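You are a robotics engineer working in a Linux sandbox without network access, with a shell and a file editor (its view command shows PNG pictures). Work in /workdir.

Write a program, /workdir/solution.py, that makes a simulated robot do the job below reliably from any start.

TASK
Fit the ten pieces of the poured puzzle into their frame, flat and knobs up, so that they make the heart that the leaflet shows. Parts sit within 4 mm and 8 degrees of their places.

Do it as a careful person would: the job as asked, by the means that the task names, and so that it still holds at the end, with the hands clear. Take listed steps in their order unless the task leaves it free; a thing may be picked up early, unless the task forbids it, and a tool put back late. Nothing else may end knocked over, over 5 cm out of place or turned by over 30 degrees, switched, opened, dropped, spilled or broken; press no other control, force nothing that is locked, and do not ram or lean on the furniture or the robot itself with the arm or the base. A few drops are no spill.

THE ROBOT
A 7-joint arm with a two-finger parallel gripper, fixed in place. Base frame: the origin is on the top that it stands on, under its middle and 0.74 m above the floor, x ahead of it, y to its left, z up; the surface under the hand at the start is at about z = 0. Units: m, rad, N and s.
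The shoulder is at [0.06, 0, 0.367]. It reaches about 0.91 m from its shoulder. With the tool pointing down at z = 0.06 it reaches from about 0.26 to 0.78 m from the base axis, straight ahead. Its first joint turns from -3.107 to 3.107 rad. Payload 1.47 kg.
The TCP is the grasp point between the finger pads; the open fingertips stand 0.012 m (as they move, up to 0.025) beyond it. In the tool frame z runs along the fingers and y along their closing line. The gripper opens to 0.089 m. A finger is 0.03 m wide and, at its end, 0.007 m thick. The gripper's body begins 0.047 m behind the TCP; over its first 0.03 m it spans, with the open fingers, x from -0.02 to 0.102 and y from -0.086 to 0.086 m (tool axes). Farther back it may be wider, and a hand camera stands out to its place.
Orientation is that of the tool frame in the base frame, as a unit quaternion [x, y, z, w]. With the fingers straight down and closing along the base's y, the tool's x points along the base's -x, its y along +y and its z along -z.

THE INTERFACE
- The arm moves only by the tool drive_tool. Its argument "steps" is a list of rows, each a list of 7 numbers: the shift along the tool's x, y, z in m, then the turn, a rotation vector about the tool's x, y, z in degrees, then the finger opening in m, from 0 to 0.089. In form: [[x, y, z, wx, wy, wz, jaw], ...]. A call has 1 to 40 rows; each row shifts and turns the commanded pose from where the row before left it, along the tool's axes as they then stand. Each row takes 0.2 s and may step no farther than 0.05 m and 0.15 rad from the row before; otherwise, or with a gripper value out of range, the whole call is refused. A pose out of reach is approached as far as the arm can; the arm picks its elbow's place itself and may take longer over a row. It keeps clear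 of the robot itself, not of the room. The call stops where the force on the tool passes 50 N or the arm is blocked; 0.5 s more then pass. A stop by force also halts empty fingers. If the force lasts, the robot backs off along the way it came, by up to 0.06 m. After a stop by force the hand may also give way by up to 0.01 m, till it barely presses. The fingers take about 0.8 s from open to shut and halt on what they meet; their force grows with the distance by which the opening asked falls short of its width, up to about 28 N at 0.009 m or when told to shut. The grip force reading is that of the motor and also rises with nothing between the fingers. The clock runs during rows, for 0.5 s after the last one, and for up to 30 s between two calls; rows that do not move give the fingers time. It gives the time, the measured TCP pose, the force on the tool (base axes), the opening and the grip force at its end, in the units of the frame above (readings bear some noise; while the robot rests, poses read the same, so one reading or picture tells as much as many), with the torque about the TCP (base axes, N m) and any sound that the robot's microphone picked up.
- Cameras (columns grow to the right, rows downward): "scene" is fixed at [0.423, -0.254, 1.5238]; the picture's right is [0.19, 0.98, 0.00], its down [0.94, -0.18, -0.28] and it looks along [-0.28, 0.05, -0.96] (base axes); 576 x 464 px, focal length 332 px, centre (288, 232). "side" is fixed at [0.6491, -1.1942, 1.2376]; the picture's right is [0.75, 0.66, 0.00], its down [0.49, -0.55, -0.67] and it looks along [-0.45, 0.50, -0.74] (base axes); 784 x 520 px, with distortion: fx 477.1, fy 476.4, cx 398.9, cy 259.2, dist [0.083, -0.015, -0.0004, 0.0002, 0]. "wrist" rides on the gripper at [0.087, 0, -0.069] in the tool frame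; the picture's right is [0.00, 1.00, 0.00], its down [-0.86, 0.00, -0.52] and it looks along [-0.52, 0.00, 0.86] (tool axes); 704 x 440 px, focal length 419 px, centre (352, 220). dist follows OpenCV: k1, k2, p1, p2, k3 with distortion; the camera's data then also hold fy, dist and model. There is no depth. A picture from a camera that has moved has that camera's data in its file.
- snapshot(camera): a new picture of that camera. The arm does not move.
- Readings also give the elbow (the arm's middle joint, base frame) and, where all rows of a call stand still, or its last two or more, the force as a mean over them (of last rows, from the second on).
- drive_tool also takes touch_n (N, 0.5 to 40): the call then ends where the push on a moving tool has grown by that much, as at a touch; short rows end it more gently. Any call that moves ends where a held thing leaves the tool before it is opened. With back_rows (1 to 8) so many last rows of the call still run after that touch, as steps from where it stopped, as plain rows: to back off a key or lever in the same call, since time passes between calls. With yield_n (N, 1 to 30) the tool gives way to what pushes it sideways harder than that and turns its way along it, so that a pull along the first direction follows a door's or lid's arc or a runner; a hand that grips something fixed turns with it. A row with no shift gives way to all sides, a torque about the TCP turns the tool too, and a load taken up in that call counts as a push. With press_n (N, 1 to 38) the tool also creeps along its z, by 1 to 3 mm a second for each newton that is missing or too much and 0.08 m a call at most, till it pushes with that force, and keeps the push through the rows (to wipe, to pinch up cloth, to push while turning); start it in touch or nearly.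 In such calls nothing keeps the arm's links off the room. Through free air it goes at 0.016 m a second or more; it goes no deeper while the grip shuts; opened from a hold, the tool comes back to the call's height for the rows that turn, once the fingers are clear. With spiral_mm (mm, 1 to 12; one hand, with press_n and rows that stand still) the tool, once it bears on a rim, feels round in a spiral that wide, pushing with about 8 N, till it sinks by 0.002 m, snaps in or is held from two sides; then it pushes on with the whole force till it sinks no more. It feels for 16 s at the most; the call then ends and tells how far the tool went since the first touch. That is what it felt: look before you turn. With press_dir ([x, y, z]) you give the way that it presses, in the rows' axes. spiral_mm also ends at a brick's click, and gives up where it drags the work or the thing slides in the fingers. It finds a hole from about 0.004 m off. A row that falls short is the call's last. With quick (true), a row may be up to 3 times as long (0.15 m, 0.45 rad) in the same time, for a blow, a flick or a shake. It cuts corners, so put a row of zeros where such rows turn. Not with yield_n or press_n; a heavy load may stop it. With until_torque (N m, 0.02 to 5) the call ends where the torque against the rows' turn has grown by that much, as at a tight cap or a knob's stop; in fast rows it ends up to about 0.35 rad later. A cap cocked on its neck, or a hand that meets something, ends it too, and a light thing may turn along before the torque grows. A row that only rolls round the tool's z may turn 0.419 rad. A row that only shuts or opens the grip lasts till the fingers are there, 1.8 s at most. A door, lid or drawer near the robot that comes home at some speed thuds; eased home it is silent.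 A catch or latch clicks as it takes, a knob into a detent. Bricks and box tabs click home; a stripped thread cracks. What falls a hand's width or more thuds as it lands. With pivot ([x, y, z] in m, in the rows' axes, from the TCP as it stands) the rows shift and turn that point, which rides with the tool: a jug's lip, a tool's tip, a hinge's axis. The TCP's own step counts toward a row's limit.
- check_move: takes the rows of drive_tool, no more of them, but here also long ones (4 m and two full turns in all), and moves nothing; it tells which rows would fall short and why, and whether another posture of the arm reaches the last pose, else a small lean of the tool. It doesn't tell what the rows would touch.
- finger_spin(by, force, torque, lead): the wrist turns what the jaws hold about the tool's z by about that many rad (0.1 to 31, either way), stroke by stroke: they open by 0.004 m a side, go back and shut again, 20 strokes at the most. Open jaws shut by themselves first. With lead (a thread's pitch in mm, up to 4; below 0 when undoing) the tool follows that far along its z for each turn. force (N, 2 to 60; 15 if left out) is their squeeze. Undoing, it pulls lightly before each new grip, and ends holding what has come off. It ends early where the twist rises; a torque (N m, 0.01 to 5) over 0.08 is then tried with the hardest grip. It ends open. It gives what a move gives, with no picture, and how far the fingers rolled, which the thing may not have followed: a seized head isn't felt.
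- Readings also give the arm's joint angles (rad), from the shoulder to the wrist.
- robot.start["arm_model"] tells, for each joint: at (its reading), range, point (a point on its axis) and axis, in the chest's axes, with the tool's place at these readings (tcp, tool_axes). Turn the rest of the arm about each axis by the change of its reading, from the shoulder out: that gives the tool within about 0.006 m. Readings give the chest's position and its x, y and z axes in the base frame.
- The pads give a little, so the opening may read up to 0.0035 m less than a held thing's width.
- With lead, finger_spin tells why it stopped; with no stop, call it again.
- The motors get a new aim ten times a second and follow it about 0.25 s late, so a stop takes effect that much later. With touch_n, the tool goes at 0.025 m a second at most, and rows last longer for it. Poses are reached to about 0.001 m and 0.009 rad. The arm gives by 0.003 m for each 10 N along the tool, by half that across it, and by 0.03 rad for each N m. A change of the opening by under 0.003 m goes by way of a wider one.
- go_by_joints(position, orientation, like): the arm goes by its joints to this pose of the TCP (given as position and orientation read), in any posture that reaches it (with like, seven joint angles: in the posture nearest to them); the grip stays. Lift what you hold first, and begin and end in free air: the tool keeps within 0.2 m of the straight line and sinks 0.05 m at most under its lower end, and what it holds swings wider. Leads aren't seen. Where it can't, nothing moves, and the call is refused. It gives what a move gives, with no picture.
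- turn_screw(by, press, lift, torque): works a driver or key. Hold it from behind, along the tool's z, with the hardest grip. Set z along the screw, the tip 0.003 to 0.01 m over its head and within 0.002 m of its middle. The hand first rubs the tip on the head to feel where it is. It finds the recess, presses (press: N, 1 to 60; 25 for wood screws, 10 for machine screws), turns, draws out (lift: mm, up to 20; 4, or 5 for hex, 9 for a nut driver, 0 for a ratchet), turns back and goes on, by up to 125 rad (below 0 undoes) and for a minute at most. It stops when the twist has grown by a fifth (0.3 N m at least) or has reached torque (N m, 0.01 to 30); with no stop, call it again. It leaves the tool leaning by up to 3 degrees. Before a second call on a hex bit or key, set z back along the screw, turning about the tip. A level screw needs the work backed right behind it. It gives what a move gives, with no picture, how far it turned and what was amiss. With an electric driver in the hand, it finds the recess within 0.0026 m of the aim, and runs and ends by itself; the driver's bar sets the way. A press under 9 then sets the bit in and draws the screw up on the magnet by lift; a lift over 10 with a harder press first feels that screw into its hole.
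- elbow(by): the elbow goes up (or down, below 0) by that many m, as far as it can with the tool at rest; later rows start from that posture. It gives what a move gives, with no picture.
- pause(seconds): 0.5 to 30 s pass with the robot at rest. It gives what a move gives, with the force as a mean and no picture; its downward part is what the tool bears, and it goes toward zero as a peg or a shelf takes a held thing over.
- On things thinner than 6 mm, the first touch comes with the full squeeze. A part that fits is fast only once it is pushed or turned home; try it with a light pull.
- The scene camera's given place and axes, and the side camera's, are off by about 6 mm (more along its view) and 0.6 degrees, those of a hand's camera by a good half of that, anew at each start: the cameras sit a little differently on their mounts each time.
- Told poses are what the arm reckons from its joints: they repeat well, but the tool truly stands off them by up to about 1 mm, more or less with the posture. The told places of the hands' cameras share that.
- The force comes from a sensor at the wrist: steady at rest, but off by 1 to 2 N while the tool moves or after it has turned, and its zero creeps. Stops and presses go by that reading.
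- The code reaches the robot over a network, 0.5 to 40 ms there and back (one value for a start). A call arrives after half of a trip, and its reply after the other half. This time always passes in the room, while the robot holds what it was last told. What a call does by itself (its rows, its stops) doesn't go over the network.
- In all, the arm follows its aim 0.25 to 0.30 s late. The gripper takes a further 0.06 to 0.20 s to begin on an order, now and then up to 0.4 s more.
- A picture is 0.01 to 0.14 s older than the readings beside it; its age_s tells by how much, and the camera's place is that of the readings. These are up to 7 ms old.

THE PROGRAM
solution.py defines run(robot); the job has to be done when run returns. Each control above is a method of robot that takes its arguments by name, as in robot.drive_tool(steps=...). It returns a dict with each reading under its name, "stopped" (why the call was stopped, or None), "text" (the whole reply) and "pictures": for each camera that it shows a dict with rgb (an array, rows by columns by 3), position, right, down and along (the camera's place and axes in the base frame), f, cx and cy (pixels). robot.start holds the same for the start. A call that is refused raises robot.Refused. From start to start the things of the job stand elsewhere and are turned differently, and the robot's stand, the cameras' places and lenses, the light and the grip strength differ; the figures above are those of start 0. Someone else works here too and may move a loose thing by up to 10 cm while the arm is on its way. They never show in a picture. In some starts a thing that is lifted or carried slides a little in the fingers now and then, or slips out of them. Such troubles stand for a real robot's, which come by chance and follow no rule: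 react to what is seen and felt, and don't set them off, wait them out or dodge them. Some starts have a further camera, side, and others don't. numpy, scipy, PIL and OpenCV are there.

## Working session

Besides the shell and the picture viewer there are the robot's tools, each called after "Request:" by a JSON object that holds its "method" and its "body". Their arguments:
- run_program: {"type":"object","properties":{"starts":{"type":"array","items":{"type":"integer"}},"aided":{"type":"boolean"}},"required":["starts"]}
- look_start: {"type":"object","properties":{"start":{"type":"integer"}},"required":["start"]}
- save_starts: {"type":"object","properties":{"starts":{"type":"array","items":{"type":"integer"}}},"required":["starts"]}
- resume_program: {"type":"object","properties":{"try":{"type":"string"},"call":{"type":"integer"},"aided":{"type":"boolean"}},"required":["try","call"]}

Start 0 reads:
clock: 0.0
position: [0.5337, 0.0249, 0.2471]
orientation: [0.0, 1.0, 0.0, 0.001]
contact_force: [0.0, 0.0, 0.0]
ft_torque: [0.0, 0.0, 0.0]
opening: 0.0888
gripper_force: 0.0
joint angles: [-1.269, 0.738, 1.52, 2.093, -0.822, 1.161, -2.503]
elbow: [0.1689, -0.1748, 0.5819]
chest position: [0.0001, 0.0001, 0.3669]
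chest axes: [[1.0, 0.0, 0.0], [0.0, 1.0, 0.0], [0.0, 0.0, 1.0]]
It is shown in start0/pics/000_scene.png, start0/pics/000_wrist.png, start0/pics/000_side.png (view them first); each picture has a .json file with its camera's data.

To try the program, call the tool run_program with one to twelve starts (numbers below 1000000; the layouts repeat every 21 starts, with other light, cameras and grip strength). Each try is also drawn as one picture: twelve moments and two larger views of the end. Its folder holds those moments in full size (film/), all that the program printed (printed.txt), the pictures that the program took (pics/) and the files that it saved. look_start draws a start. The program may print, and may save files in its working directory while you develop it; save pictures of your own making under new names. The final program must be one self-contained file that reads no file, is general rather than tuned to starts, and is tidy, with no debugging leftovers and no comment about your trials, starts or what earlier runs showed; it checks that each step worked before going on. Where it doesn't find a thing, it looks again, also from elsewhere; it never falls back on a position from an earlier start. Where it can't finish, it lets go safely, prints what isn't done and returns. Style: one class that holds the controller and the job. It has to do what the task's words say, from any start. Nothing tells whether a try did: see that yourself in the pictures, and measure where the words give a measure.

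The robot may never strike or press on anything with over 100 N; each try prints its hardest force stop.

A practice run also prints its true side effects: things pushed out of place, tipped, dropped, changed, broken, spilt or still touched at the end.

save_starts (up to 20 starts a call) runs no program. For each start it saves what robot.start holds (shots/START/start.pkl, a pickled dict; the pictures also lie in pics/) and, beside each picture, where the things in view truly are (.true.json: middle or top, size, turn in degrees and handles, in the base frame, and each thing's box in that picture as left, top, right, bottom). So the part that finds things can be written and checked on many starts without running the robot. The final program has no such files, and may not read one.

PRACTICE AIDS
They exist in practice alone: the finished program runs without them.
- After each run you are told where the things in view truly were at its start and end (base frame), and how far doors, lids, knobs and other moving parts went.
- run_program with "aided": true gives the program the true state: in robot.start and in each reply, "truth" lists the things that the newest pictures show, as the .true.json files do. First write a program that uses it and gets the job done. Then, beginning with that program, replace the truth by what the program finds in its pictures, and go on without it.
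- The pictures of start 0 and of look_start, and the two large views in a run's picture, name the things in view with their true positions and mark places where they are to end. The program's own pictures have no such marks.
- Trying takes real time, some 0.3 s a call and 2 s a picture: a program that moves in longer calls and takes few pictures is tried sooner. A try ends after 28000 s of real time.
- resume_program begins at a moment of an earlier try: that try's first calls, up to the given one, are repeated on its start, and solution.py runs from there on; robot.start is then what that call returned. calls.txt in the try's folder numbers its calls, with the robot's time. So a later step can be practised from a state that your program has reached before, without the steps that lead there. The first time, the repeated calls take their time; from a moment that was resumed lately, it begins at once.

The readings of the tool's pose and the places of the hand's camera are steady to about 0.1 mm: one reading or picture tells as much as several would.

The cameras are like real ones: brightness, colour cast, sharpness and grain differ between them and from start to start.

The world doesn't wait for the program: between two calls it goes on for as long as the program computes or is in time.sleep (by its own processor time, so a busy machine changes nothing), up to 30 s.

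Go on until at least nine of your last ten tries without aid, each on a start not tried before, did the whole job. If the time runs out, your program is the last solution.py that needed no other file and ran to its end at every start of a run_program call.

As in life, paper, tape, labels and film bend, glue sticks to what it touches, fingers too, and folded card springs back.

```bash
cd /workdir; ls -laR . | head -50; cat start0/pics/*.json; nproc; free -g; python3 -c "import cv2, scipy, numpy; print(cv2.__version__, scipy.__version__, numpy.__version__)"
```

```text
.:
total 16
drwxr-xr-x  4 agent agent 4096 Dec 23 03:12 .
drwxr-xr-x 22 root  root  4096 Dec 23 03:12 ..
drwxr-xr-x  2 agent agent 4096 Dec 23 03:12 pics
drwxr-xr-x  3 agent agent 4096 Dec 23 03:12 start0

./pics:
total 8
drwxr-xr-x 2 agent agent 4096 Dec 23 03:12 .
drwxr-xr-x 4 agent agent 4096 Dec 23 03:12 ..

./start0:
total 12
drwxr-xr-x 3 agent agent 4096 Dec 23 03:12 .
drwxr-xr-x 4 agent agent 4096 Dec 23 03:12 ..
drwxr-xr-x 2 agent agent 4096 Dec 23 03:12 pics

./start0/pics:
total 1476
drwxr-xr-x 2 agent agent   4096 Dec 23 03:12 .
drwxr-xr-x 3 agent agent   4096 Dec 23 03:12 ..
-rw-r--r-- 1 agent agent    196 Jan  1  1970 000_scene.json
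-rw-r--r-- 1 agent agent 426840 Jan  1  1970 000_scene.png
-rw-r--r-- 1 agent agent    272 Jan  1  1970 000_side.json
-rw-r--r-- 1 agent agent 589383 Jan  1  1970 000_side.png
-rw-r--r-- 1 agent agent    195 Jan  1  1970 000_wrist.json
-rw-r--r-- 1 agent agent 470974 Jan  1  1970 000_wrist.png
{"position": [0.423, -0.254, 1.5238], "right": [0.1907, 0.9816, 0.0], "down": [0.9422, -0.1831, -0.2808], "along": [-0.2756, 0.0536, -0.9598], "f": 332.3, "cx": 288.0, "cy": 232.0, "age_s": 0.096}{"position": [0.6491, -1.1942, 1.2376], "right": [0.7471, 0.6647, 0.0], "down": [0.491, -0.5519, -0.674], "along": [-0.448, 0.5036, -0.7387], "f": 477.1, "cx": 398.9, "cy": 259.2, "fy": 476.4, "dist": [0.083, -0.015, -0.0004, 0.0002, 0], "model": "radial", "age_s": 0.078}{"position": [0.4459, 0.0247, 0.3159], "right": [-0.0014, 1.0, 0.0016], "down": [0.8558, 0.0004, 0.5175], "along": [0.5175, 0.0021, -0.8558], "f": 418.9, "cx": 352.0, "cy": 220.0, "age_s": 0.055}2
               total        used        free      shared  buff/cache   available
Mem:               3           0           3           0           0           3
Swap:              0           0           0
4.12.0 1.16.1 2.3.5
```

View /workdir/start0/pics/000_scene.png

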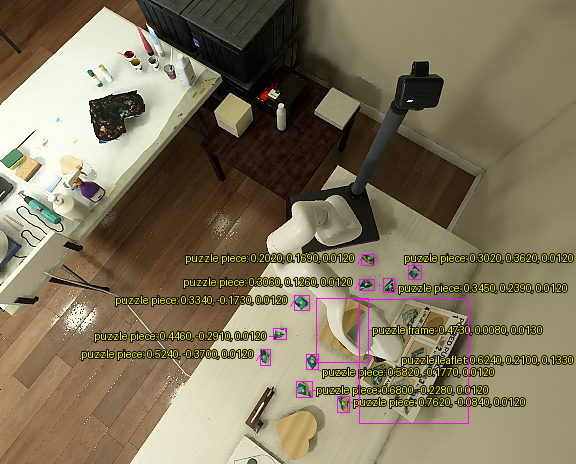

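View /workdir/start0/pics/000_wrist.png

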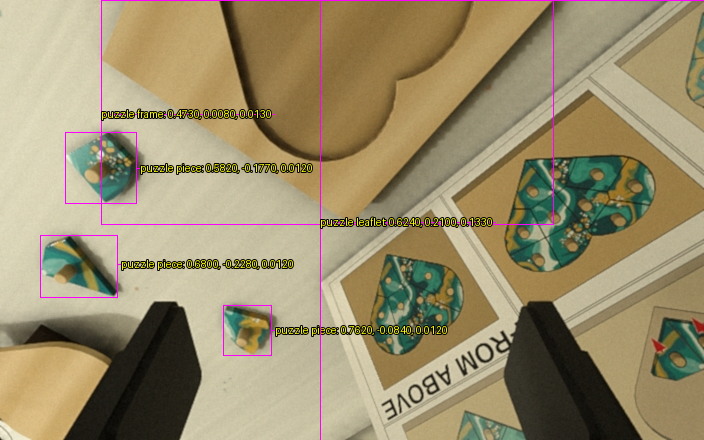

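View /workdir/start0/pics/000_side.png

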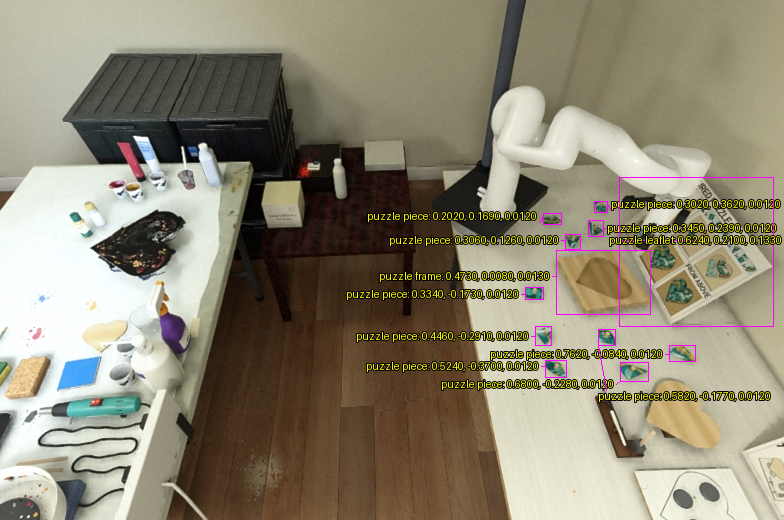

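Request:
{"method": "save_starts", "body": {"starts": [0,1,2,3,4,5,6,7,8,9,10,11,12,13,14,15,16,17,18,19]}}

```text
shots/0: start.pkl, pics/000_scene.true.json, pics/000_wrist.true.json, pics/000_side.true.json
shots/1: start.pkl, pics/000_scene.true.json, pics/000_wrist.true.json, pics/000_side.true.json
shots/2: start.pkl, pics/000_scene.true.json, pics/000_wrist.true.json, pics/000_side.true.json
shots/3: start.pkl, pics/000_scene.true.json, pics/000_wrist.true.json, pics/000_side.true.json
shots/4: start.pkl, pics/000_scene.true.json, pics/000_wrist.true.json, pics/000_side.true.json
shots/5: start.pkl, pics/000_scene.true.json, pics/000_wrist.true.json, pics/000_side.true.json
shots/6: start.pkl, pics/000_scene.true.json, pics/000_wrist.true.json, pics/000_side.true.json
shots/7: start.pkl, pics/000_scene.true.json, pics/000_wrist.true.json, pics/000_side.true.json
shots/8: start.pkl, pics/000_scene.true.json, pics/000_wrist.true.json, pics/000_side.true.json
shots/9: start.pkl, pics/000_scene.true.json, pics/000_wrist.true.json, pics/000_side.true.json
shots/10: start.pkl, pics/000_scene.true.json, pics/000_wrist.true.json, pics/000_side.true.json
shots/11: start.pkl, pics/000_scene.true.json, pics/000_wrist.true.json, pics/000_side.true.json
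shots/12: start.pkl, pics/000_scene.true.json, pics/000_wrist.true.json, pics/000_side.true.json
shots/13: start.pkl, pics/000_scene.true.json, pics/000_wrist.true.json, pics/000_side.true.json
shots/14: start.pkl, pics/000_scene.true.json, pics/000_wrist.true.json, pics/000_side.true.json
shots/15: start.pkl, pics/000_scene.true.json, pics/000_wrist.true.json, pics/000_side.true.json
shots/16: start.pkl, pics/000_scene.true.json, pics/000_wrist.true.json, pics/000_side.true.json
shots/17: start.pkl, pics/000_scene.true.json, pics/000_wrist.true.json, pics/000_side.true.json
shots/18: start.pkl, pics/000_scene.true.json, pics/000_wrist.true.json, pics/000_side.true.json
shots/19: start.pkl, pics/000_scene.true.json, pics/000_wrist.true.json, pics/000_side.true.json
```

Request:
{"method": "look_start", "body": {"start": 1}}

```text
clock: 0.0
position: [0.3159, -0.196, 0.2938]
orientation: [0.0, 1.0, 0.0, 0.0]
contact_force: [0.0, 0.0, 0.0]
ft_torque: [0.0, 0.0, 0.0]
opening: 0.0887
gripper_force: 0.0
joint angles: [-0.923, -0.489, 0.251, 2.587, 0.136, 1.035, 2.372]
elbow: [0.0149, 0.082, 0.6499]
chest position: [0.0001, 0.0, 0.367]
chest axes: [[1.0, -0.0002, 0.0], [0.0002, 1.0, 0.0], [0.0, 0.0, 1.0]]
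pictures: runs/002_start1/pics/000_scene.png, runs/002_start1/pics/000_wrist.png, runs/002_start1/pics/000_side.png
```

Request:
{"method": "save_starts", "body": {"starts": [20,21,22,42]}}

```text
shots/20: start.pkl, pics/000_scene.true.json, pics/000_wrist.true.json, pics/000_side.true.json
shots/21: start.pkl, pics/000_scene.true.json, pics/000_wrist.true.json, pics/000_side.true.json
shots/22: start.pkl, pics/000_scene.true.json, pics/000_wrist.true.json, pics/000_side.true.json
shots/42: start.pkl, pics/000_scene.true.json, pics/000_wrist.true.json, pics/000_side.true.json
```

```bash
cd /workdir; cat shots/0/pics/000_scene.true.json; echo; echo; cat shots/0/pics/000_wrist.true.json; python3 -c "
import pickle
d=pickle.load(open('shots/0/start.pkl','rb'))
for k,v in d.items():
    if k=='pictures':
        for c,p in v.items(): print(c,{a:(b if a!='rgb' else b.shape) for a,b in p.items()})
    else: print(k,v)
"; ls shots/0/pics
```

```text
{"time_s": 0.0, "things": [{"name": "puzzle frame", "centre": [0.473, 0.008, 0.013], "size": [0.22, 0.21, 0.026], "yaw": -38.0, "tilt": 0, "foot_top_z": [0.0, 0.026], "box": [316, 298, 368, 362]}, {"name": "puzzle piece", "centre": [0.762, -0.084, 0.012], "size": [0.049, 0.065, 0.024], "yaw": 124.0, "tilt": 0, "foot_top_z": [0.0, 0.024], "box": [337, 396, 349, 412]}, {"name": "puzzle piece", "centre": [0.524, -0.37, 0.012], "size": [0.064, 0.042, 0.024], "yaw": -170.0, "tilt": 0, "foot_top_z": [0.0, 0.024], "box": [260, 349, 270, 365]}, {"name": "puzzle piece", "centre": [0.306, 0.126, 0.012], "size": [0.043, 0.066, 0.024], "yaw": 7.0, "tilt": 0, "foot_top_z": [0.0, 0.024], "box": [359, 279, 374, 290]}, {"name": "puzzle piece", "centre": [0.345, 0.239, 0.012], "size": [0.045, 0.07, 0.024], "yaw": -146.0, "tilt": 0, "foot_top_z":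 [0.0, 0.024], "box": [383, 278, 394, 292]}, {"name": "puzzle piece", "centre": [0.334, -0.173, 0.012], "size": [0.069, 0.064, 0.024], "yaw": -92.0, "tilt": 0, "foot_top_z": [0.0, 0.024], "box": [294, 295, 309, 310]}, {"name": "puzzle piece", "centre": [0.302, 0.362, 0.012], "size": [0.041, 0.052, 0.024], "yaw": 39.0, "tilt": 0, "foot_top_z": [0.0, 0.024], "box": [408, 265, 421, 279]}, {"name": "puzzle piece", "centre": [0.68, -0.228, 0.012], "size": [0.05, 0.068, 0.024], "yaw": 155.0, "tilt": 0, "foot_top_z": [0.0, 0.024], "box": [296, 381, 312, 397]}, {"name": "puzzle piece", "centre": [0.582, -0.177, 0.012], "size": [0.047, 0.047, 0.024], "yaw": -57.0, "tilt": 0, "foot_top_z": [0.0, 0.024], "box": [306, 354, 318, 369]}, {"name": "puzzle piece", "centre": [0.202, 0.169, 0.012], "size": [0.054, 0.063, 0.024], "yaw": -4.0, "tilt": 0, "foot_top_z": [0.0, 0.024], "box": [361, 254, 374, 265]}, {"name": "puzzle piece", "centre": [0.446, -0.291, 0.012], "size": [0.047, 0.054, 0.024], "yaw": -15.0, "tilt": 0, "foot_top_z": [0.0, 0.024], "box": [273, 328, 286, 339]}, {"name": "puzzle leaflet", "centre": [0.624, 0.21, 0.133], "size": [0.42, 0.193, 0.265], "yaw": -45.0, "tilt": 0, "foot_top_z": [0.0, 0.265], "box": [359, 299, 468, 423]}]}

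{"time_s": 0.0, "things": [{"name": "puzzle frame", "centre": [0.473, 0.008, 0.013], "size": [0.22, 0.21, 0.026], "yaw": -38.0, "tilt": 0, "foot_top_z": [0.0, 0.026], "box": [101, 0, 553, 224]}, {"name": "puzzle piece", "centre": [0.762, -0.084, 0.012], "size": [0.049, 0.065, 0.024], "yaw": 124.0, "tilt": 0, "foot_top_z": [0.0, 0.024], "box": [223, 305, 271, 355]}, {"name": "puzzle piece", "centre": [0.524, -0.37, 0.012], "size": [0.064, 0.042, 0.024], "yaw": -170.0, "tilt": 0, "foot_top_z": [0.0, 0.024]}, {"name": "puzzle piece", "centre": [0.306, 0.126, 0.012], "size": [0.043, 0.066, 0.024], "yaw": 7.0, "tilt": 0, "foot_top_z": [0.0, 0.024]}, {"name": "puzzle piece", "centre": [0.345, 0.239, 0.012], "size": [0.045, 0.07, 0.024], "yaw": -146.0, "tilt": 0, "foot_top_z": [0.0, 0.024]}, {"name": "puzzle piece", "centre": [0.334, -0.173, 0.012], "size": [0.069, 0.064, 0.024], "yaw": -92.0, "tilt": 0, "foot_top_z": [0.0, 0.024]}, {"name": "puzzle piece", "centre": [0.302, 0.362, 0.012], "size": [0.041, 0.052, 0.024], "yaw": 39.0, "tilt": 0, "foot_top_z": [0.0, 0.024]}, {"name": "puzzle piece", "centre": [0.68, -0.228, 0.012], "size": [0.05, 0.068, 0.024], "yaw": 155.0, "tilt": 0, "foot_top_z": [0.0, 0.024], "box": [40, 235, 117, 297]}, {"name": "puzzle piece", "centre": [0.582, -0.177, 0.012], "size": [0.047, 0.047, 0.024], "yaw": -57.0, "tilt": 0, "foot_top_z": [0.0, 0.024], "box": [65, 132, 136, 203]}, {"name": "puzzle piece", "centre": [0.202, 0.169, 0.012], "size": [0.054, 0.063, 0.024], "yaw": -4.0, "tilt": 0, "foot_top_z": [0.0, 0.024]}, {"name": "puzzle piece", "centre": [0.446, -0.291, 0.012], "size": [0.047, 0.054, 0.024], "yaw": -15.0, "tilt": 0, "foot_top_z": [0.0, 0.024]}, {"name": "puzzle leaflet", "centre": [0.624, 0.21, 0.133], "size": [0.42, 0.193, 0.265], "yaw":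 -45.0, "tilt": 0, "foot_top_z": [0.0, 0.265], "box": [320, 0, 704, 440]}]}stopped None
text clock: 0.0
position: [0.5337, 0.0249, 0.2471]
orientation: [0.0, 1.0, 0.0, 0.001]
contact_force: [0.0, 0.0, 0.0]
ft_torque: [0.0, 0.0, 0.0]
opening: 0.0888
gripper_force: 0.0
joint angles: [-1.269, 0.738, 1.52, 2.093, -0.822, 1.161, -2.503]
elbow: [0.1689, -0.1748, 0.5819]
chest position: [0.0001, 0.0001, 0.3669]
chest axes: [[1.0, 0.0, 0.0], [0.0, 1.0, 0.0], [0.0, 0.0, 1.0]]
clock 0.0
position [0.5337, 0.0249, 0.2471]
orientation [0.0, 1.0, 0.0, 0.001]
contact_force [0.0, 0.0, 0.0]
ft_torque [0.0, 0.0, 0.0]
opening 0.0888
gripper_force 0.0
joint angles [-1.269, 0.738, 1.52, 2.093, -0.822, 1.161, -2.503]
elbow [0.1689, -0.1748, 0.5819]
chest position [0.0001, 0.0001, 0.3669]
chest axes [[1.0, 0.0, 0.0], [0.0, 1.0, 0.0], [0.0, 0.0, 1.0]]
scene {'position': array([ 0.423 , -0.254 ,  1.5238]), 'right': array([0.1907, 0.9816, 0.    ]), 'down': array([ 0.9422, -0.1831, -0.2808]), 'along': array([-0.2756,  0.0536, -0.9598]), 'f': 332.3, 'cx': 288.0, 'cy': 232.0, 'age_s': 0.096, 'rgb': (464, 576, 3)}
wrist {'position': array([0.4459, 0.0247, 0.3159]), 'right': array([-0.0014,  1.    ,  0.0016]), 'down': array([8.558e-01, 4.000e-04, 5.175e-01]), 'along': array([ 0.5175,  0.0021, -0.8558]), 'f': 418.9, 'cx': 352.0, 'cy': 220.0, 'age_s': 0.055, 'rgb': (440, 704, 3)}
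side {'position': array([ 0.6491, -1.1942,  1.2376]), 'right': array([0.7471, 0.6647, 0.    ]), 'down': array([ 0.491 , -0.5519, -0.674 ]), 'along': array([-0.448 ,  0.5036, -0.7387]), 'f': 477.1, 'cx': 398.9, 'cy': 259.2, 'fy': 476.4, 'dist': array([ 0.083 , -0.015 , -0.0004,  0.0002,  0.    ]), 'model': 'radial', 'age_s': 0.078, 'rgb': (520, 784, 3)}
arm_model {'at': [-1.26885, 0.73827, 1.51966, 2.09195, -0.82257, 1.16047, -2.50298], 'range': [[-3.05433, 3.05433], [-2.02458, 2.05949], [-3.05433, 3.05433], [-0.05236, 3.15905], [-3.05433, 3.05433], [-1.65806, 3.10669], [-3.05433, 3.05433]], 'point': [[0.06, 0.0, 0.0], [0.06, 0.0, 0.0], [0.1186, -0.1883, 0.2168], [0.1693, -0.1746, 0.215], [0.4724, -0.0206, 0.127], [0.4724, -0.0206, 0.127], [0.5335, 0.0247, 0.03]], 'axis': [[0.0, 0.0, 1.0], [0.9547, 0.2974, 0.0], [0.2002, -0.6425, 0.7397], [-0.171, 0.7204, 0.6721], [0.7369, 0.5463, -0.3981], [-0.5956, 0.8033, -0.0003], [0.0009, 0.0003, -1.0]], 'slides': [False, False, False, False, False, False, False], 'tcp': [0.5337, 0.0248, -0.1198], 'tool_axes': [[-1.0, 0.0007, -0.0009], [0.0007, 1.0, 0.0003], [0.0009, 0.0003, -1.0]]}
000_scene.json
000_scene.png
000_scene.true.json
000_side.json
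000_side.png
000_side.true.json
000_wrist.json
000_wrist.png
000_wrist.true.json
```

View /workdir/runs/002_start1/pics/000_scene.png

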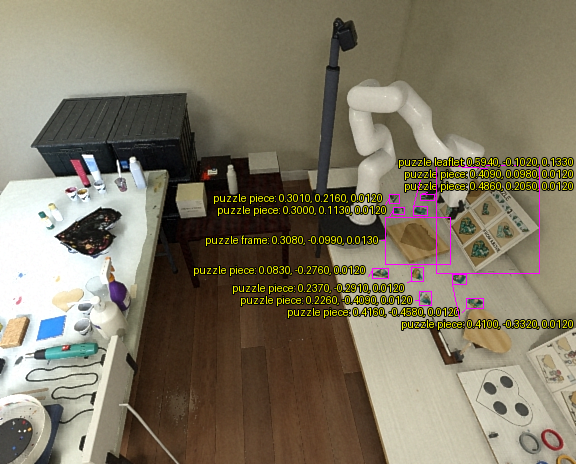

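View /workdir/runs/002_start1/pics/000_wrist.png

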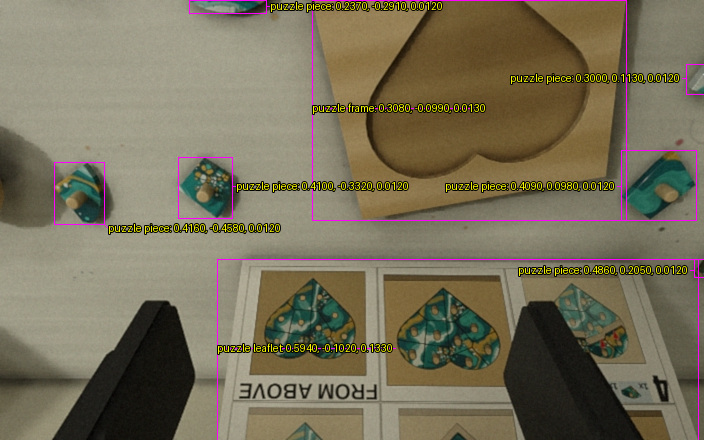

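```bash
cd /workdir; cat > tab.py <<'E'
import json,pickle,glob,numpy as np
for s in list(range(23))+[42]:
    d=pickle.load(open(f'shots/{s}/start.pkl','rb'))
    best=max([json.load(open(f))['things'] for f in glob.glob(f'shots/{s}/pics/*.true.json')],key=len)
    print('==',s,d['position'],list(d['pictures']),d['pictures']['wrist']['f'],d['pictures']['wrist']['rgb'].shape,d['pictures']['wrist'].get('dist'),d['joint angles'],d['chest position'])
    for t in best:
        if t['name']!='puzzle piece': print('  ',t['name'],t['centre'],t['size'],t['yaw'],t['tilt'])
    print('   ',[ (tuple(int(round(x*1000)) for x in t['size']),t['tilt']) for t in best if t['name']=='puzzle piece'])
    print('   r',[ round(float(np.hypot(*t['centre'][:2])),2) for t in best if t['name']=='puzzle piece'])
E
python3 tab.py
```

```text
== 0 [0.5337, 0.0249, 0.2471] ['scene', 'wrist', 'side'] 418.9 (440, 704, 3) None [-1.269, 0.738, 1.52, 2.093, -0.822, 1.161, -2.503] [0.0001, 0.0001, 0.3669]
   puzzle frame [0.473, 0.008, 0.013] [0.22, 0.21, 0.026] -38.0 0
   puzzle leaflet [0.624, 0.21, 0.133] [0.42, 0.193, 0.265] -45.0 0
    [((49, 65, 24), 0), ((64, 42, 24), 0), ((43, 66, 24), 0), ((45, 70, 24), 0), ((69, 64, 24), 0), ((41, 52, 24), 0), ((50, 68, 24), 0), ((47, 47, 24), 0), ((54, 63, 24), 0), ((47, 54, 24), 0)]
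   r [0.77, 0.64, 0.33, 0.42, 0.38, 0.47, 0.72, 0.61, 0.26, 0.53]
== 1 [0.3159, -0.196, 0.2938] ['scene', 'wrist', 'side'] 418.9 (440, 704, 3) None [-0.923, -0.489, 0.251, 2.587, 0.136, 1.035, 2.372] [0.0001, 0.0, 0.367]
   puzzle frame [0.308, -0.099, 0.013] [0.22, 0.21, 0.026] -78.0 0
   puzzle leaflet [0.594, -0.102, 0.133] [0.42, 0.193, 0.265] -91.0 0
    [((49, 65, 24), 0), ((64, 42, 24), 0), ((43, 66, 24), 0), ((45, 70, 24), 0), ((69, 64, 24), 0), ((41, 52, 24), 0), ((50, 68, 24), 0), ((47, 47, 24), 0), ((54, 63, 24), 0), ((47, 54, 24), 0)]
   r [0.38, 0.62, 0.53, 0.37, 0.42, 0.32, 0.29, 0.53, 0.26, 0.47]
== 2 [0.3039, 0.3141, 0.2714] ['scene', 'wrist', 'side'] 418.9 (440, 704, 3) None [0.803, -0.169, 0.105, 2.393, 0.021, 0.918, -2.248] [0.0, -0.0, 0.3671]
   puzzle frame [0.417, 0.101, 0.013] [0.22, 0.21, 0.026] 102.0 0
   puzzle leaflet [0.389, 0.542, 0.133] [0.42, 0.193, 0.265] -1.0 0
    [((49, 65, 24), 0), ((64, 42, 24), 0), ((43, 66, 24), 0), ((45, 70, 24), 0), ((69, 64, 24), 0), ((41, 52, 24), 0), ((50, 68, 24), 0), ((47, 47, 24), 0), ((54, 63, 24), 0), ((47, 54, 24), 0)]
   r [0.82, 0.7, 0.52, 0.38, 0.46, 0.29, 0.61, 0.6, 0.49, 0.63]
== 3 [0.4039, 0.1282, 0.353] ['scene', 'wrist', 'side'] 418.9 (440, 704, 3) None [1.292, -0.543, -0.787, 2.311, -0.394, 1.258, -2.433] [-0.0001, -0.0001, 0.3669]
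   puzzle frame [0.393, -0.053, 0.013] [0.22, 0.21, 0.026] -48.0 0
   puzzle leaflet [0.578, 0.1, 0.133] [0.42, 0.193, 0.265] -45.0 0
    [((49, 65, 24), 0), ((64, 42, 24), 0), ((43, 66, 24), 0), ((45, 70, 24), 0), ((69, 64, 24), 0), ((41, 52, 24), 0), ((50, 68, 24), 0), ((47, 47, 24), 0), ((54, 63, 24), 0), ((47, 54, 24), 0)]
   r [0.52, 0.62, 0.26, 0.28, 0.28, 0.38, 0.56, 0.47, 0.2, 0.69]
== 4 [0.4782, 0.2148, 0.2659] ['scene', 'wrist', 'side'] 418.9 (440, 704, 3) None [0.113, 0.075, 0.368, 2.142, -0.033, 0.929, -2.642] [0.0001, 0.0, 0.367]
   puzzle frame [0.3, 0.325, 0.013] [0.22, 0.21, 0.026] 0.0 0
   dabbing brush [0.785, 0.206, 0.028] [0.16, 0.007, 0.008] 0.0 18
   bare plywood heart [0.796, 0.36, 0.035] [0.179, 0.164, 0.007] 8.0 0
   brush holder [0.805, 0.219, 0.02] [0.16, 0.064, 0.04] 0.0 0
   board rest [0.795, 0.365, 0.016] [0.09, 0.08, 0.032] 0.0 0
   upright stir stick [0.869, 0.238, 0.069] [0.01, 0.002, 0.114] 0.0 2
    [((49, 65, 24), 0), ((64, 42, 24), 0), ((43, 66, 24), 0), ((45, 70, 24), 0), ((69, 64, 24), 0), ((41, 52, 24), 0), ((50, 68, 24), 0), ((47, 47, 24), 0), ((54, 63, 24), 0), ((47, 54, 24), 0)]
   r [0.77, 0.59, 0.22, 0.31, 0.34, 0.5, 0.59, 0.54, 0.38, 0.65]
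== 5 [0.4301, 0.0631, 0.3158] ['scene', 'wrist', 'side'] 418.9 (440, 704, 3) None [1.473, -0.764, -1.082, 2.334, -0.684, 1.304, -2.393] [-0.0001, -0.0001, 0.367]
   puzzle frame [0.394, 0.343, 0.013] [0.22, 0.21, 0.026] 3.0 0
    [((49, 65, 24), 0), ((64, 42, 24), 0), ((43, 66, 24), 0), ((45, 70, 24), 0), ((69, 64, 24), 0), ((41, 52, 24), 0), ((50, 68, 24), 0), ((47, 47, 24), 0), ((54, 63, 24), 0), ((47, 54, 24), 0)]
   r [0.84, 0.67, 0.3, 0.45, 0.44, 0.37, 0.75, 0.68, 0.5, 0.77]
== 6 [0.4624, 0.0128, 0.2762] ['scene', 'wrist', 'side'] 418.9 (440, 704, 3) None [1.403, -0.581, -1.25, 2.332, -0.623, 1.103, -2.618] [0.0, -0.0001, 0.3669]
   puzzle frame [0.461, 0.275, 0.013] [0.22, 0.21, 0.026] 7.0 0
    [((49, 65, 24), 0), ((64, 42, 24), 0), ((43, 66, 24), 0), ((45, 70, 24), 0), ((69, 64, 24), 0), ((41, 52, 24), 0), ((50, 68, 24), 0), ((47, 47, 24), 0), ((54, 63, 24), 0), ((47, 54, 24), 0)]
   r [0.77, 0.67, 0.39, 0.38, 0.33, 0.45, 0.7, 0.55, 0.27, 0.8]
== 7 [0.3064, -0.328, 0.2872] ['scene', 'wrist', 'side'] 418.9 (440, 704, 3) None [-0.99, -0.15, 0.061, 2.325, 0.01, 0.967, 2.204] [0.0, -0.0, 0.367]
   puzzle frame [0.379, -0.098, 0.013] [0.22, 0.21, 0.026] -46.0 0
    [((49, 65, 24), 0), ((64, 42, 24), 0), ((43, 66, 24), 0), ((45, 70, 24), 0), ((69, 64, 24), 0), ((41, 52, 24), 0), ((50, 68, 24), 0), ((47, 47, 24), 0), ((54, 63, 24), 0), ((47, 54, 24), 0)]
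   r [0.52, 0.58, 0.56, 0.27, 0.45, 0.33, 0.72, 0.32, 0.18, 0.66]
== 8 [0.3013, -0.2781, 0.2647] ['scene', 'wrist', 'side'] 418.9 (440, 704, 3) None [-0.953, -0.26, 0.094, 2.499, 0.028, 0.901, 2.258] [0.0, -0.0, 0.3669]
   puzzle frame [0.424, 0.002, 0.013] [0.22, 0.21, 0.026] -40.0 0
    [((49, 65, 24), 0), ((64, 42, 24), 0), ((43, 66, 24), 0), ((45, 70, 24), 0), ((69, 64, 24), 0), ((41, 52, 24), 0), ((50, 68, 24), 0), ((47, 47, 24), 0), ((54, 63, 24), 0), ((47, 54, 24), 0)]
   r [0.76, 0.53, 0.33, 0.39, 0.24, 0.5, 0.66, 0.51, 0.37, 0.69]
== 9 [0.2685, 0.2975, 0.3491] ['scene', 'wrist', 'side'] 418.9 (440, 704, 3) None [0.81, -0.379, 0.133, 2.349, 0.052, 1.166, -2.231] [0.0, 0.0, 0.367]
   puzzle frame [0.408, 0.35, 0.013] [0.22, 0.21, 0.026] 6.0 0
   puzzle leaflet [0.481, 0.597, 0.133] [0.42, 0.193, 0.265] -1.0 0
    [((49, 65, 24), 0), ((64, 42, 24), 0), ((43, 66, 24), 0), ((45, 70, 24), 0), ((69, 64, 24), 0), ((41, 52, 24), 0), ((50, 68, 24), 0), ((47, 47, 24), 0), ((54, 63, 24), 0), ((47, 54, 24), 0)]
   r [0.7, 0.5, 0.39, 0.44, 0.33, 0.35, 0.72, 0.85, 0.32, 0.68]
== 10 [0.3767, -0.2164, 0.3192] ['scene', 'wrist', 'side'] 418.9 (440, 704, 3) None [-0.92, -0.291, 0.297, 2.351, 0.096, 1.072, 2.459] [-0.0001, 0.0001, 0.367]
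   puzzle frame [0.413, 0.074, 0.013] [0.22, 0.21, 0.026] -39.0 0
   dabbing brush [0.666, -0.374, 0.028] [0.16, 0.007, 0.008] -45.0 18
    [((49, 65, 24), 0), ((64, 42, 24), 0), ((43, 66, 24), 0), ((45, 70, 24), 0), ((69, 64, 24), 0), ((41, 52, 24), 0), ((50, 68, 24), 0), ((47, 47, 24), 0), ((54, 63, 24), 0), ((47, 54, 24), 0)]
   r [0.72, 0.54, 0.18, 0.37, 0.32, 0.26, 0.65, 0.51, 0.34, 0.41]
== 11 [0.4893, -0.2148, 0.2932] ['scene', 'wrist', 'side'] 418.9 (440, 704, 3) None [-0.475, 0.068, 0.012, 2.061, -0.002, 1.011, 2.679] [-0.0001, -0.0002, 0.3671]
   puzzle frame [0.303, -0.275, 0.013] [0.22, 0.21, 0.026] -90.0 0
   puzzle leaflet [0.527, -0.284, 0.133] [0.42, 0.193, 0.265] -88.0 0
    [((49, 65, 24), 0), ((64, 42, 24), 0), ((43, 66, 24), 0), ((45, 70, 24), 0), ((69, 64, 24), 0), ((41, 52, 24), 0), ((50, 68, 24), 0), ((47, 47, 24), 0), ((54, 63, 24), 0), ((47, 54, 24), 0)]
   r [0.54, 0.49, 0.18, 0.31, 0.33, 0.52, 0.56, 0.31, 0.17, 0.75]
== 12 [0.268, 0.2551, 0.3511] ['scene', 'wrist', 'side'] 418.9 (440, 704, 3) None [0.754, -0.503, 0.113, 2.44, 0.058, 1.203, -2.309] [-0.0001, -0.0001, 0.367]
   puzzle frame [0.388, 0.336, 0.013] [0.22, 0.21, 0.026] 2.0 0
   puzzle leaflet [0.391, 0.598, 0.133] [0.42, 0.193, 0.265] 0.0 0
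    [((49, 65, 24), 0), ((64, 42, 24), 0), ((43, 66, 24), 0), ((45, 70, 24), 0), ((69, 64, 24), 0), ((41, 52, 24), 0), ((50, 68, 24), 0), ((47, 47, 24), 0), ((54, 63, 24), 0), ((47, 54, 24), 0)]
   r [0.8, 0.43, 0.29, 0.47, 0.39, 0.32, 0.71, 0.72, 0.23, 0.64]
== 13 [0.4439, 0.1282, 0.2872] ['scene', 'wrist', 'side'] 418.9 (440, 704, 3) None [1.627, -0.504, -1.192, 2.314, -0.532, 1.091, -2.402] [-0.0001, -0.0001, 0.3671]
   puzzle frame [0.435, 0.009, 0.013] [0.22, 0.21, 0.026] 51.0 0
   puzzle leaflet [0.643, 0.195, 0.133] [0.42, 0.193, 0.265] -44.0 0
    [((49, 65, 24), 0), ((64, 42, 24), 0), ((43, 66, 24), 0), ((45, 70, 24), 0), ((69, 64, 24), 0), ((41, 52, 24), 0), ((50, 68, 24), 0), ((47, 47, 24), 0), ((54, 63, 24), 0), ((47, 54, 24), 0)]
   r [0.78, 0.66, 0.25, 0.38, 0.29, 0.43, 0.65, 0.54, 0.34, 0.71]
== 14 [0.368, 0.1335, 0.3075] ['scene', 'wrist', 'side'] 418.9 (440, 704, 3) None [1.066, -0.532, -0.592, 2.51, -0.323, 1.108, -2.454] [-0.0, 0.0001, 0.367]
   puzzle frame [0.444, -0.037, 0.013] [0.22, 0.21, 0.026] -47.0 0
   puzzle leaflet [0.628, 0.134, 0.133] [0.42, 0.193, 0.265] -45.0 0
    [((49, 65, 24), 0), ((64, 42, 24), 0), ((43, 66, 24), 0), ((45, 70, 24), 0), ((69, 64, 24), 0), ((41, 52, 24), 0), ((50, 68, 24), 0), ((47, 47, 24), 0), ((54, 63, 24), 0), ((47, 54, 24), 0)]
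   r [0.79, 0.71, 0.37, 0.41, 0.32, 0.32, 0.61, 0.5, 0.19, 0.7]
== 15 [0.4485, 0.1143, 0.3173] ['scene', 'wrist', 'side'] 418.9 (440, 704, 3) None [1.627, -0.604, -1.157, 2.251, -0.586, 1.223, -2.375] [-0.0001, -0.0001, 0.367]
   puzzle frame [0.447, 0.199, 0.013] [0.22, 0.21, 0.026] -3.0 0
   puzzle leaflet [0.432, 0.497, 0.133] [0.42, 0.193, 0.265] 1.0 0
    [((49, 65, 24), 0), ((64, 42, 24), 0), ((43, 66, 24), 0), ((45, 70, 24), 0), ((69, 64, 24), 0), ((41, 52, 24), 0), ((50, 68, 24), 0), ((47, 47, 24), 0), ((54, 63, 24), 0), ((47, 54, 24), 0)]
   r [0.82, 0.6, 0.26, 0.36, 0.37, 0.28, 0.69, 0.63, 0.2, 0.71]
== 16 [0.3911, 0.135, 0.3532] ['scene', 'wrist', 'side'] 418.9 (440, 704, 3) None [1.206, -0.534, -0.691, 2.342, -0.351, 1.248, -2.436] [0.0, -0.0, 0.367]
   puzzle frame [0.427, -0.218, 0.013] [0.22, 0.21, 0.026] -48.0 0
   puzzle leaflet [0.628, -0.008, 0.133] [0.42, 0.193, 0.265] -45.0 0
    [((49, 65, 24), 0), ((64, 42, 24), 0), ((43, 66, 24), 0), ((45, 70, 24), 0), ((69, 64, 24), 0), ((41, 52, 24), 0), ((50, 68, 24), 0), ((47, 47, 24), 0), ((54, 63, 24), 0), ((47, 54, 24), 0)]
   r [0.69, 0.8, 0.29, 0.26, 0.36, 0.28, 0.68, 0.67, 0.2, 0.51]
== 17 [0.3426, -0.2182, 0.3372] ['scene', 'wrist', 'side'] 418.9 (440, 704, 3) None [-0.855, -0.393, 0.176, 2.393, 0.075, 1.14, 2.419] [-0.0, -0.0, 0.3671]
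   puzzle frame [0.209, -0.345, 0.013] [0.22, 0.21, 0.026] -90.0 0
   puzzle leaflet [0.489, -0.35, 0.133] [0.42, 0.193, 0.265] -90.0 0
    [((49, 65, 24), 0), ((64, 42, 24), 0), ((43, 66, 24), 0), ((45, 70, 24), 0), ((69, 64, 24), 0), ((41, 52, 24), 0), ((50, 68, 24), 0), ((47, 47, 24), 0), ((54, 63, 24), 0), ((47, 54, 24), 0)]
   r [0.78, 0.56, 0.2, 0.23, 0.25, 0.36, 0.4, 0.57, 0.31, 0.68]
== 18 [0.4765, -0.2404, 0.3151] ['scene', 'wrist', 'side'] 418.9 (440, 704, 3) None [-0.983, 0.054, 0.466, 2.018, -0.028, 1.073, 2.637] [-0.0002, -0.0001, 0.3671]
   puzzle frame [0.59, -0.136, 0.013] [0.22, 0.21, 0.026] -55.0 0
    [((49, 65, 24), 0), ((64, 42, 24), 0), ((43, 66, 24), 0), ((45, 70, 24), 0), ((69, 64, 24), 0), ((41, 52, 24), 0), ((50, 68, 24), 0), ((47, 47, 24), 0), ((54, 63, 24), 0), ((47, 54, 24), 0)]
   r [0.85, 0.72, 0.31, 0.53, 0.44, 0.43, 0.84, 0.61, 0.35, 0.74]
== 19 [0.4344, 0.3105, 0.3131] ['scene', 'wrist', 'side'] 418.9 (440, 704, 3) None [0.569, 0.07, 0.126, 2.0, -0.01, 1.073, -2.442] [-0.0002, 0.0001, 0.367]
   puzzle frame [0.397, 0.313, 0.013] [0.22, 0.21, 0.026] -6.0 0
   puzzle leaflet [0.509, 0.563, 0.133] [0.42, 0.193, 0.265] -1.0 0
    [((49, 65, 24), 0), ((64, 42, 24), 0), ((43, 66, 24), 0), ((45, 70, 24), 0), ((69, 64, 24), 0), ((41, 52, 24), 0), ((50, 68, 24), 0), ((47, 47, 24), 0), ((54, 63, 24), 0), ((47, 54, 24), 0)]
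   r [0.65, 0.85, 0.28, 0.5, 0.41, 0.58, 0.78, 0.52, 0.43, 0.71]
== 20 [0.4984, 0.0817, 0.2546] ['scene', 'wrist', 'side'] 418.9 (440, 704, 3) None [-1.292, 0.565, 1.6, 2.206, -0.661, 1.061, -2.463] [0.0002, -0.0001, 0.3673]
   puzzle frame [0.336, 0.318, 0.013] [0.22, 0.21, 0.026] -3.0 0
   dabbing brush [0.835, 0.206, 0.028] [0.16, 0.007, 0.008] 0.0 18
    [((49, 65, 24), 0), ((64, 42, 24), 0), ((43, 66, 24), 0), ((45, 70, 24), 0), ((69, 64, 24), 0), ((41, 52, 24), 0), ((50, 68, 24), 0), ((47, 47, 24), 0), ((54, 63, 24), 0), ((47, 54, 24), 0)]
   r [0.81, 0.58, 0.26, 0.47, 0.48, 0.42, 0.72, 0.68, 0.36, 0.62]
== 21 [0.3979, 0.236, 0.3423] ['scene', 'wrist', 'side'] 418.9 (440, 704, 3) None [0.78, -0.202, -0.159, 2.21, -0.035, 1.133, -2.501] [-0.0001, 0.0001, 0.367]
   puzzle frame [0.473, 0.008, 0.013] [0.22, 0.21, 0.026] -38.0 0
   puzzle leaflet [0.624, 0.21, 0.133] [0.42, 0.193, 0.265] -45.0 0
    [((49, 65, 24), 0), ((64, 42, 24), 0), ((43, 66, 24), 0), ((45, 70, 24), 0), ((69, 64, 24), 0), ((41, 52, 24), 0), ((50, 68, 24), 0), ((47, 47, 24), 0), ((54, 63, 24), 0), ((47, 54, 24), 0)]
   r [0.77, 0.64, 0.33, 0.42, 0.38, 0.47, 0.72, 0.61, 0.26, 0.53]
== 22 [0.5332, 0.0261, 0.2459] ['scene', 'wrist', 'side'] 418.9 (440, 704, 3) None [-1.265, 0.738, 1.517, 2.094, -0.824, 1.157, -2.499] [-0.0, 0.0001, 0.3669]
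   puzzle frame [0.308, -0.099, 0.013] [0.22, 0.21, 0.026] -78.0 0
   puzzle leaflet [0.594, -0.102, 0.133] [0.42, 0.193, 0.265] -91.0 0
    [((49, 65, 24), 0), ((64, 42, 24), 0), ((43, 66, 24), 0), ((45, 70, 24), 0), ((69, 64, 24), 0), ((41, 52, 24), 0), ((50, 68, 24), 0), ((47, 47, 24), 0), ((54, 63, 24), 0), ((47, 54, 24), 0)]
   r [0.38, 0.62, 0.53, 0.37, 0.42, 0.32, 0.29, 0.53, 0.26, 0.47]
== 42 [0.27, -0.2339, 0.3498] ['scene', 'wrist', 'side'] 418.9 (440, 704, 3) None [-0.953, -0.559, 0.094, 2.482, 0.054, 1.215, 2.251] [0.0001, -0.0001, 0.367]
   puzzle frame [0.473, 0.008, 0.013] [0.22, 0.21, 0.026] -38.0 0
    [((49, 65, 24), 0), ((64, 42, 24), 0), ((43, 66, 24), 0), ((45, 70, 24), 0), ((69, 64, 24), 0), ((41, 52, 24), 0), ((50, 68, 24), 0), ((47, 47, 24), 0), ((54, 63, 24), 0), ((47, 54, 24), 0)]
   r [0.77, 0.64, 0.33, 0.42, 0.38, 0.47, 0.72, 0.61, 0.26, 0.53]
```

```bash
cd /workdir; mkdir -p v; python3 -c "
import cv2,numpy as np
for k,ss in enumerate([range(0,9),range(9,18)]):
    ims=[cv2.resize(cv2.imread(f'shots/{s}/pics/000_wrist.png'),(640,400)) for s in ss]
    cv2.imwrite(f'v/w{k}.png',np.vstack([np.hstack(ims[i*3:i*3+3]) for i in range(3)]))
"; python3 -c "import matplotlib; print(matplotlib.__version__)"; pip list 2>/dev/null
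```

```text
Traceback (most recent call last):
  File "<string>", line 1, in <module>
    import matplotlib; print(matplotlib.__version__)
    ^^^^^^^^^^^^^^^^^
ModuleNotFoundError: No module named 'matplotlib'
```

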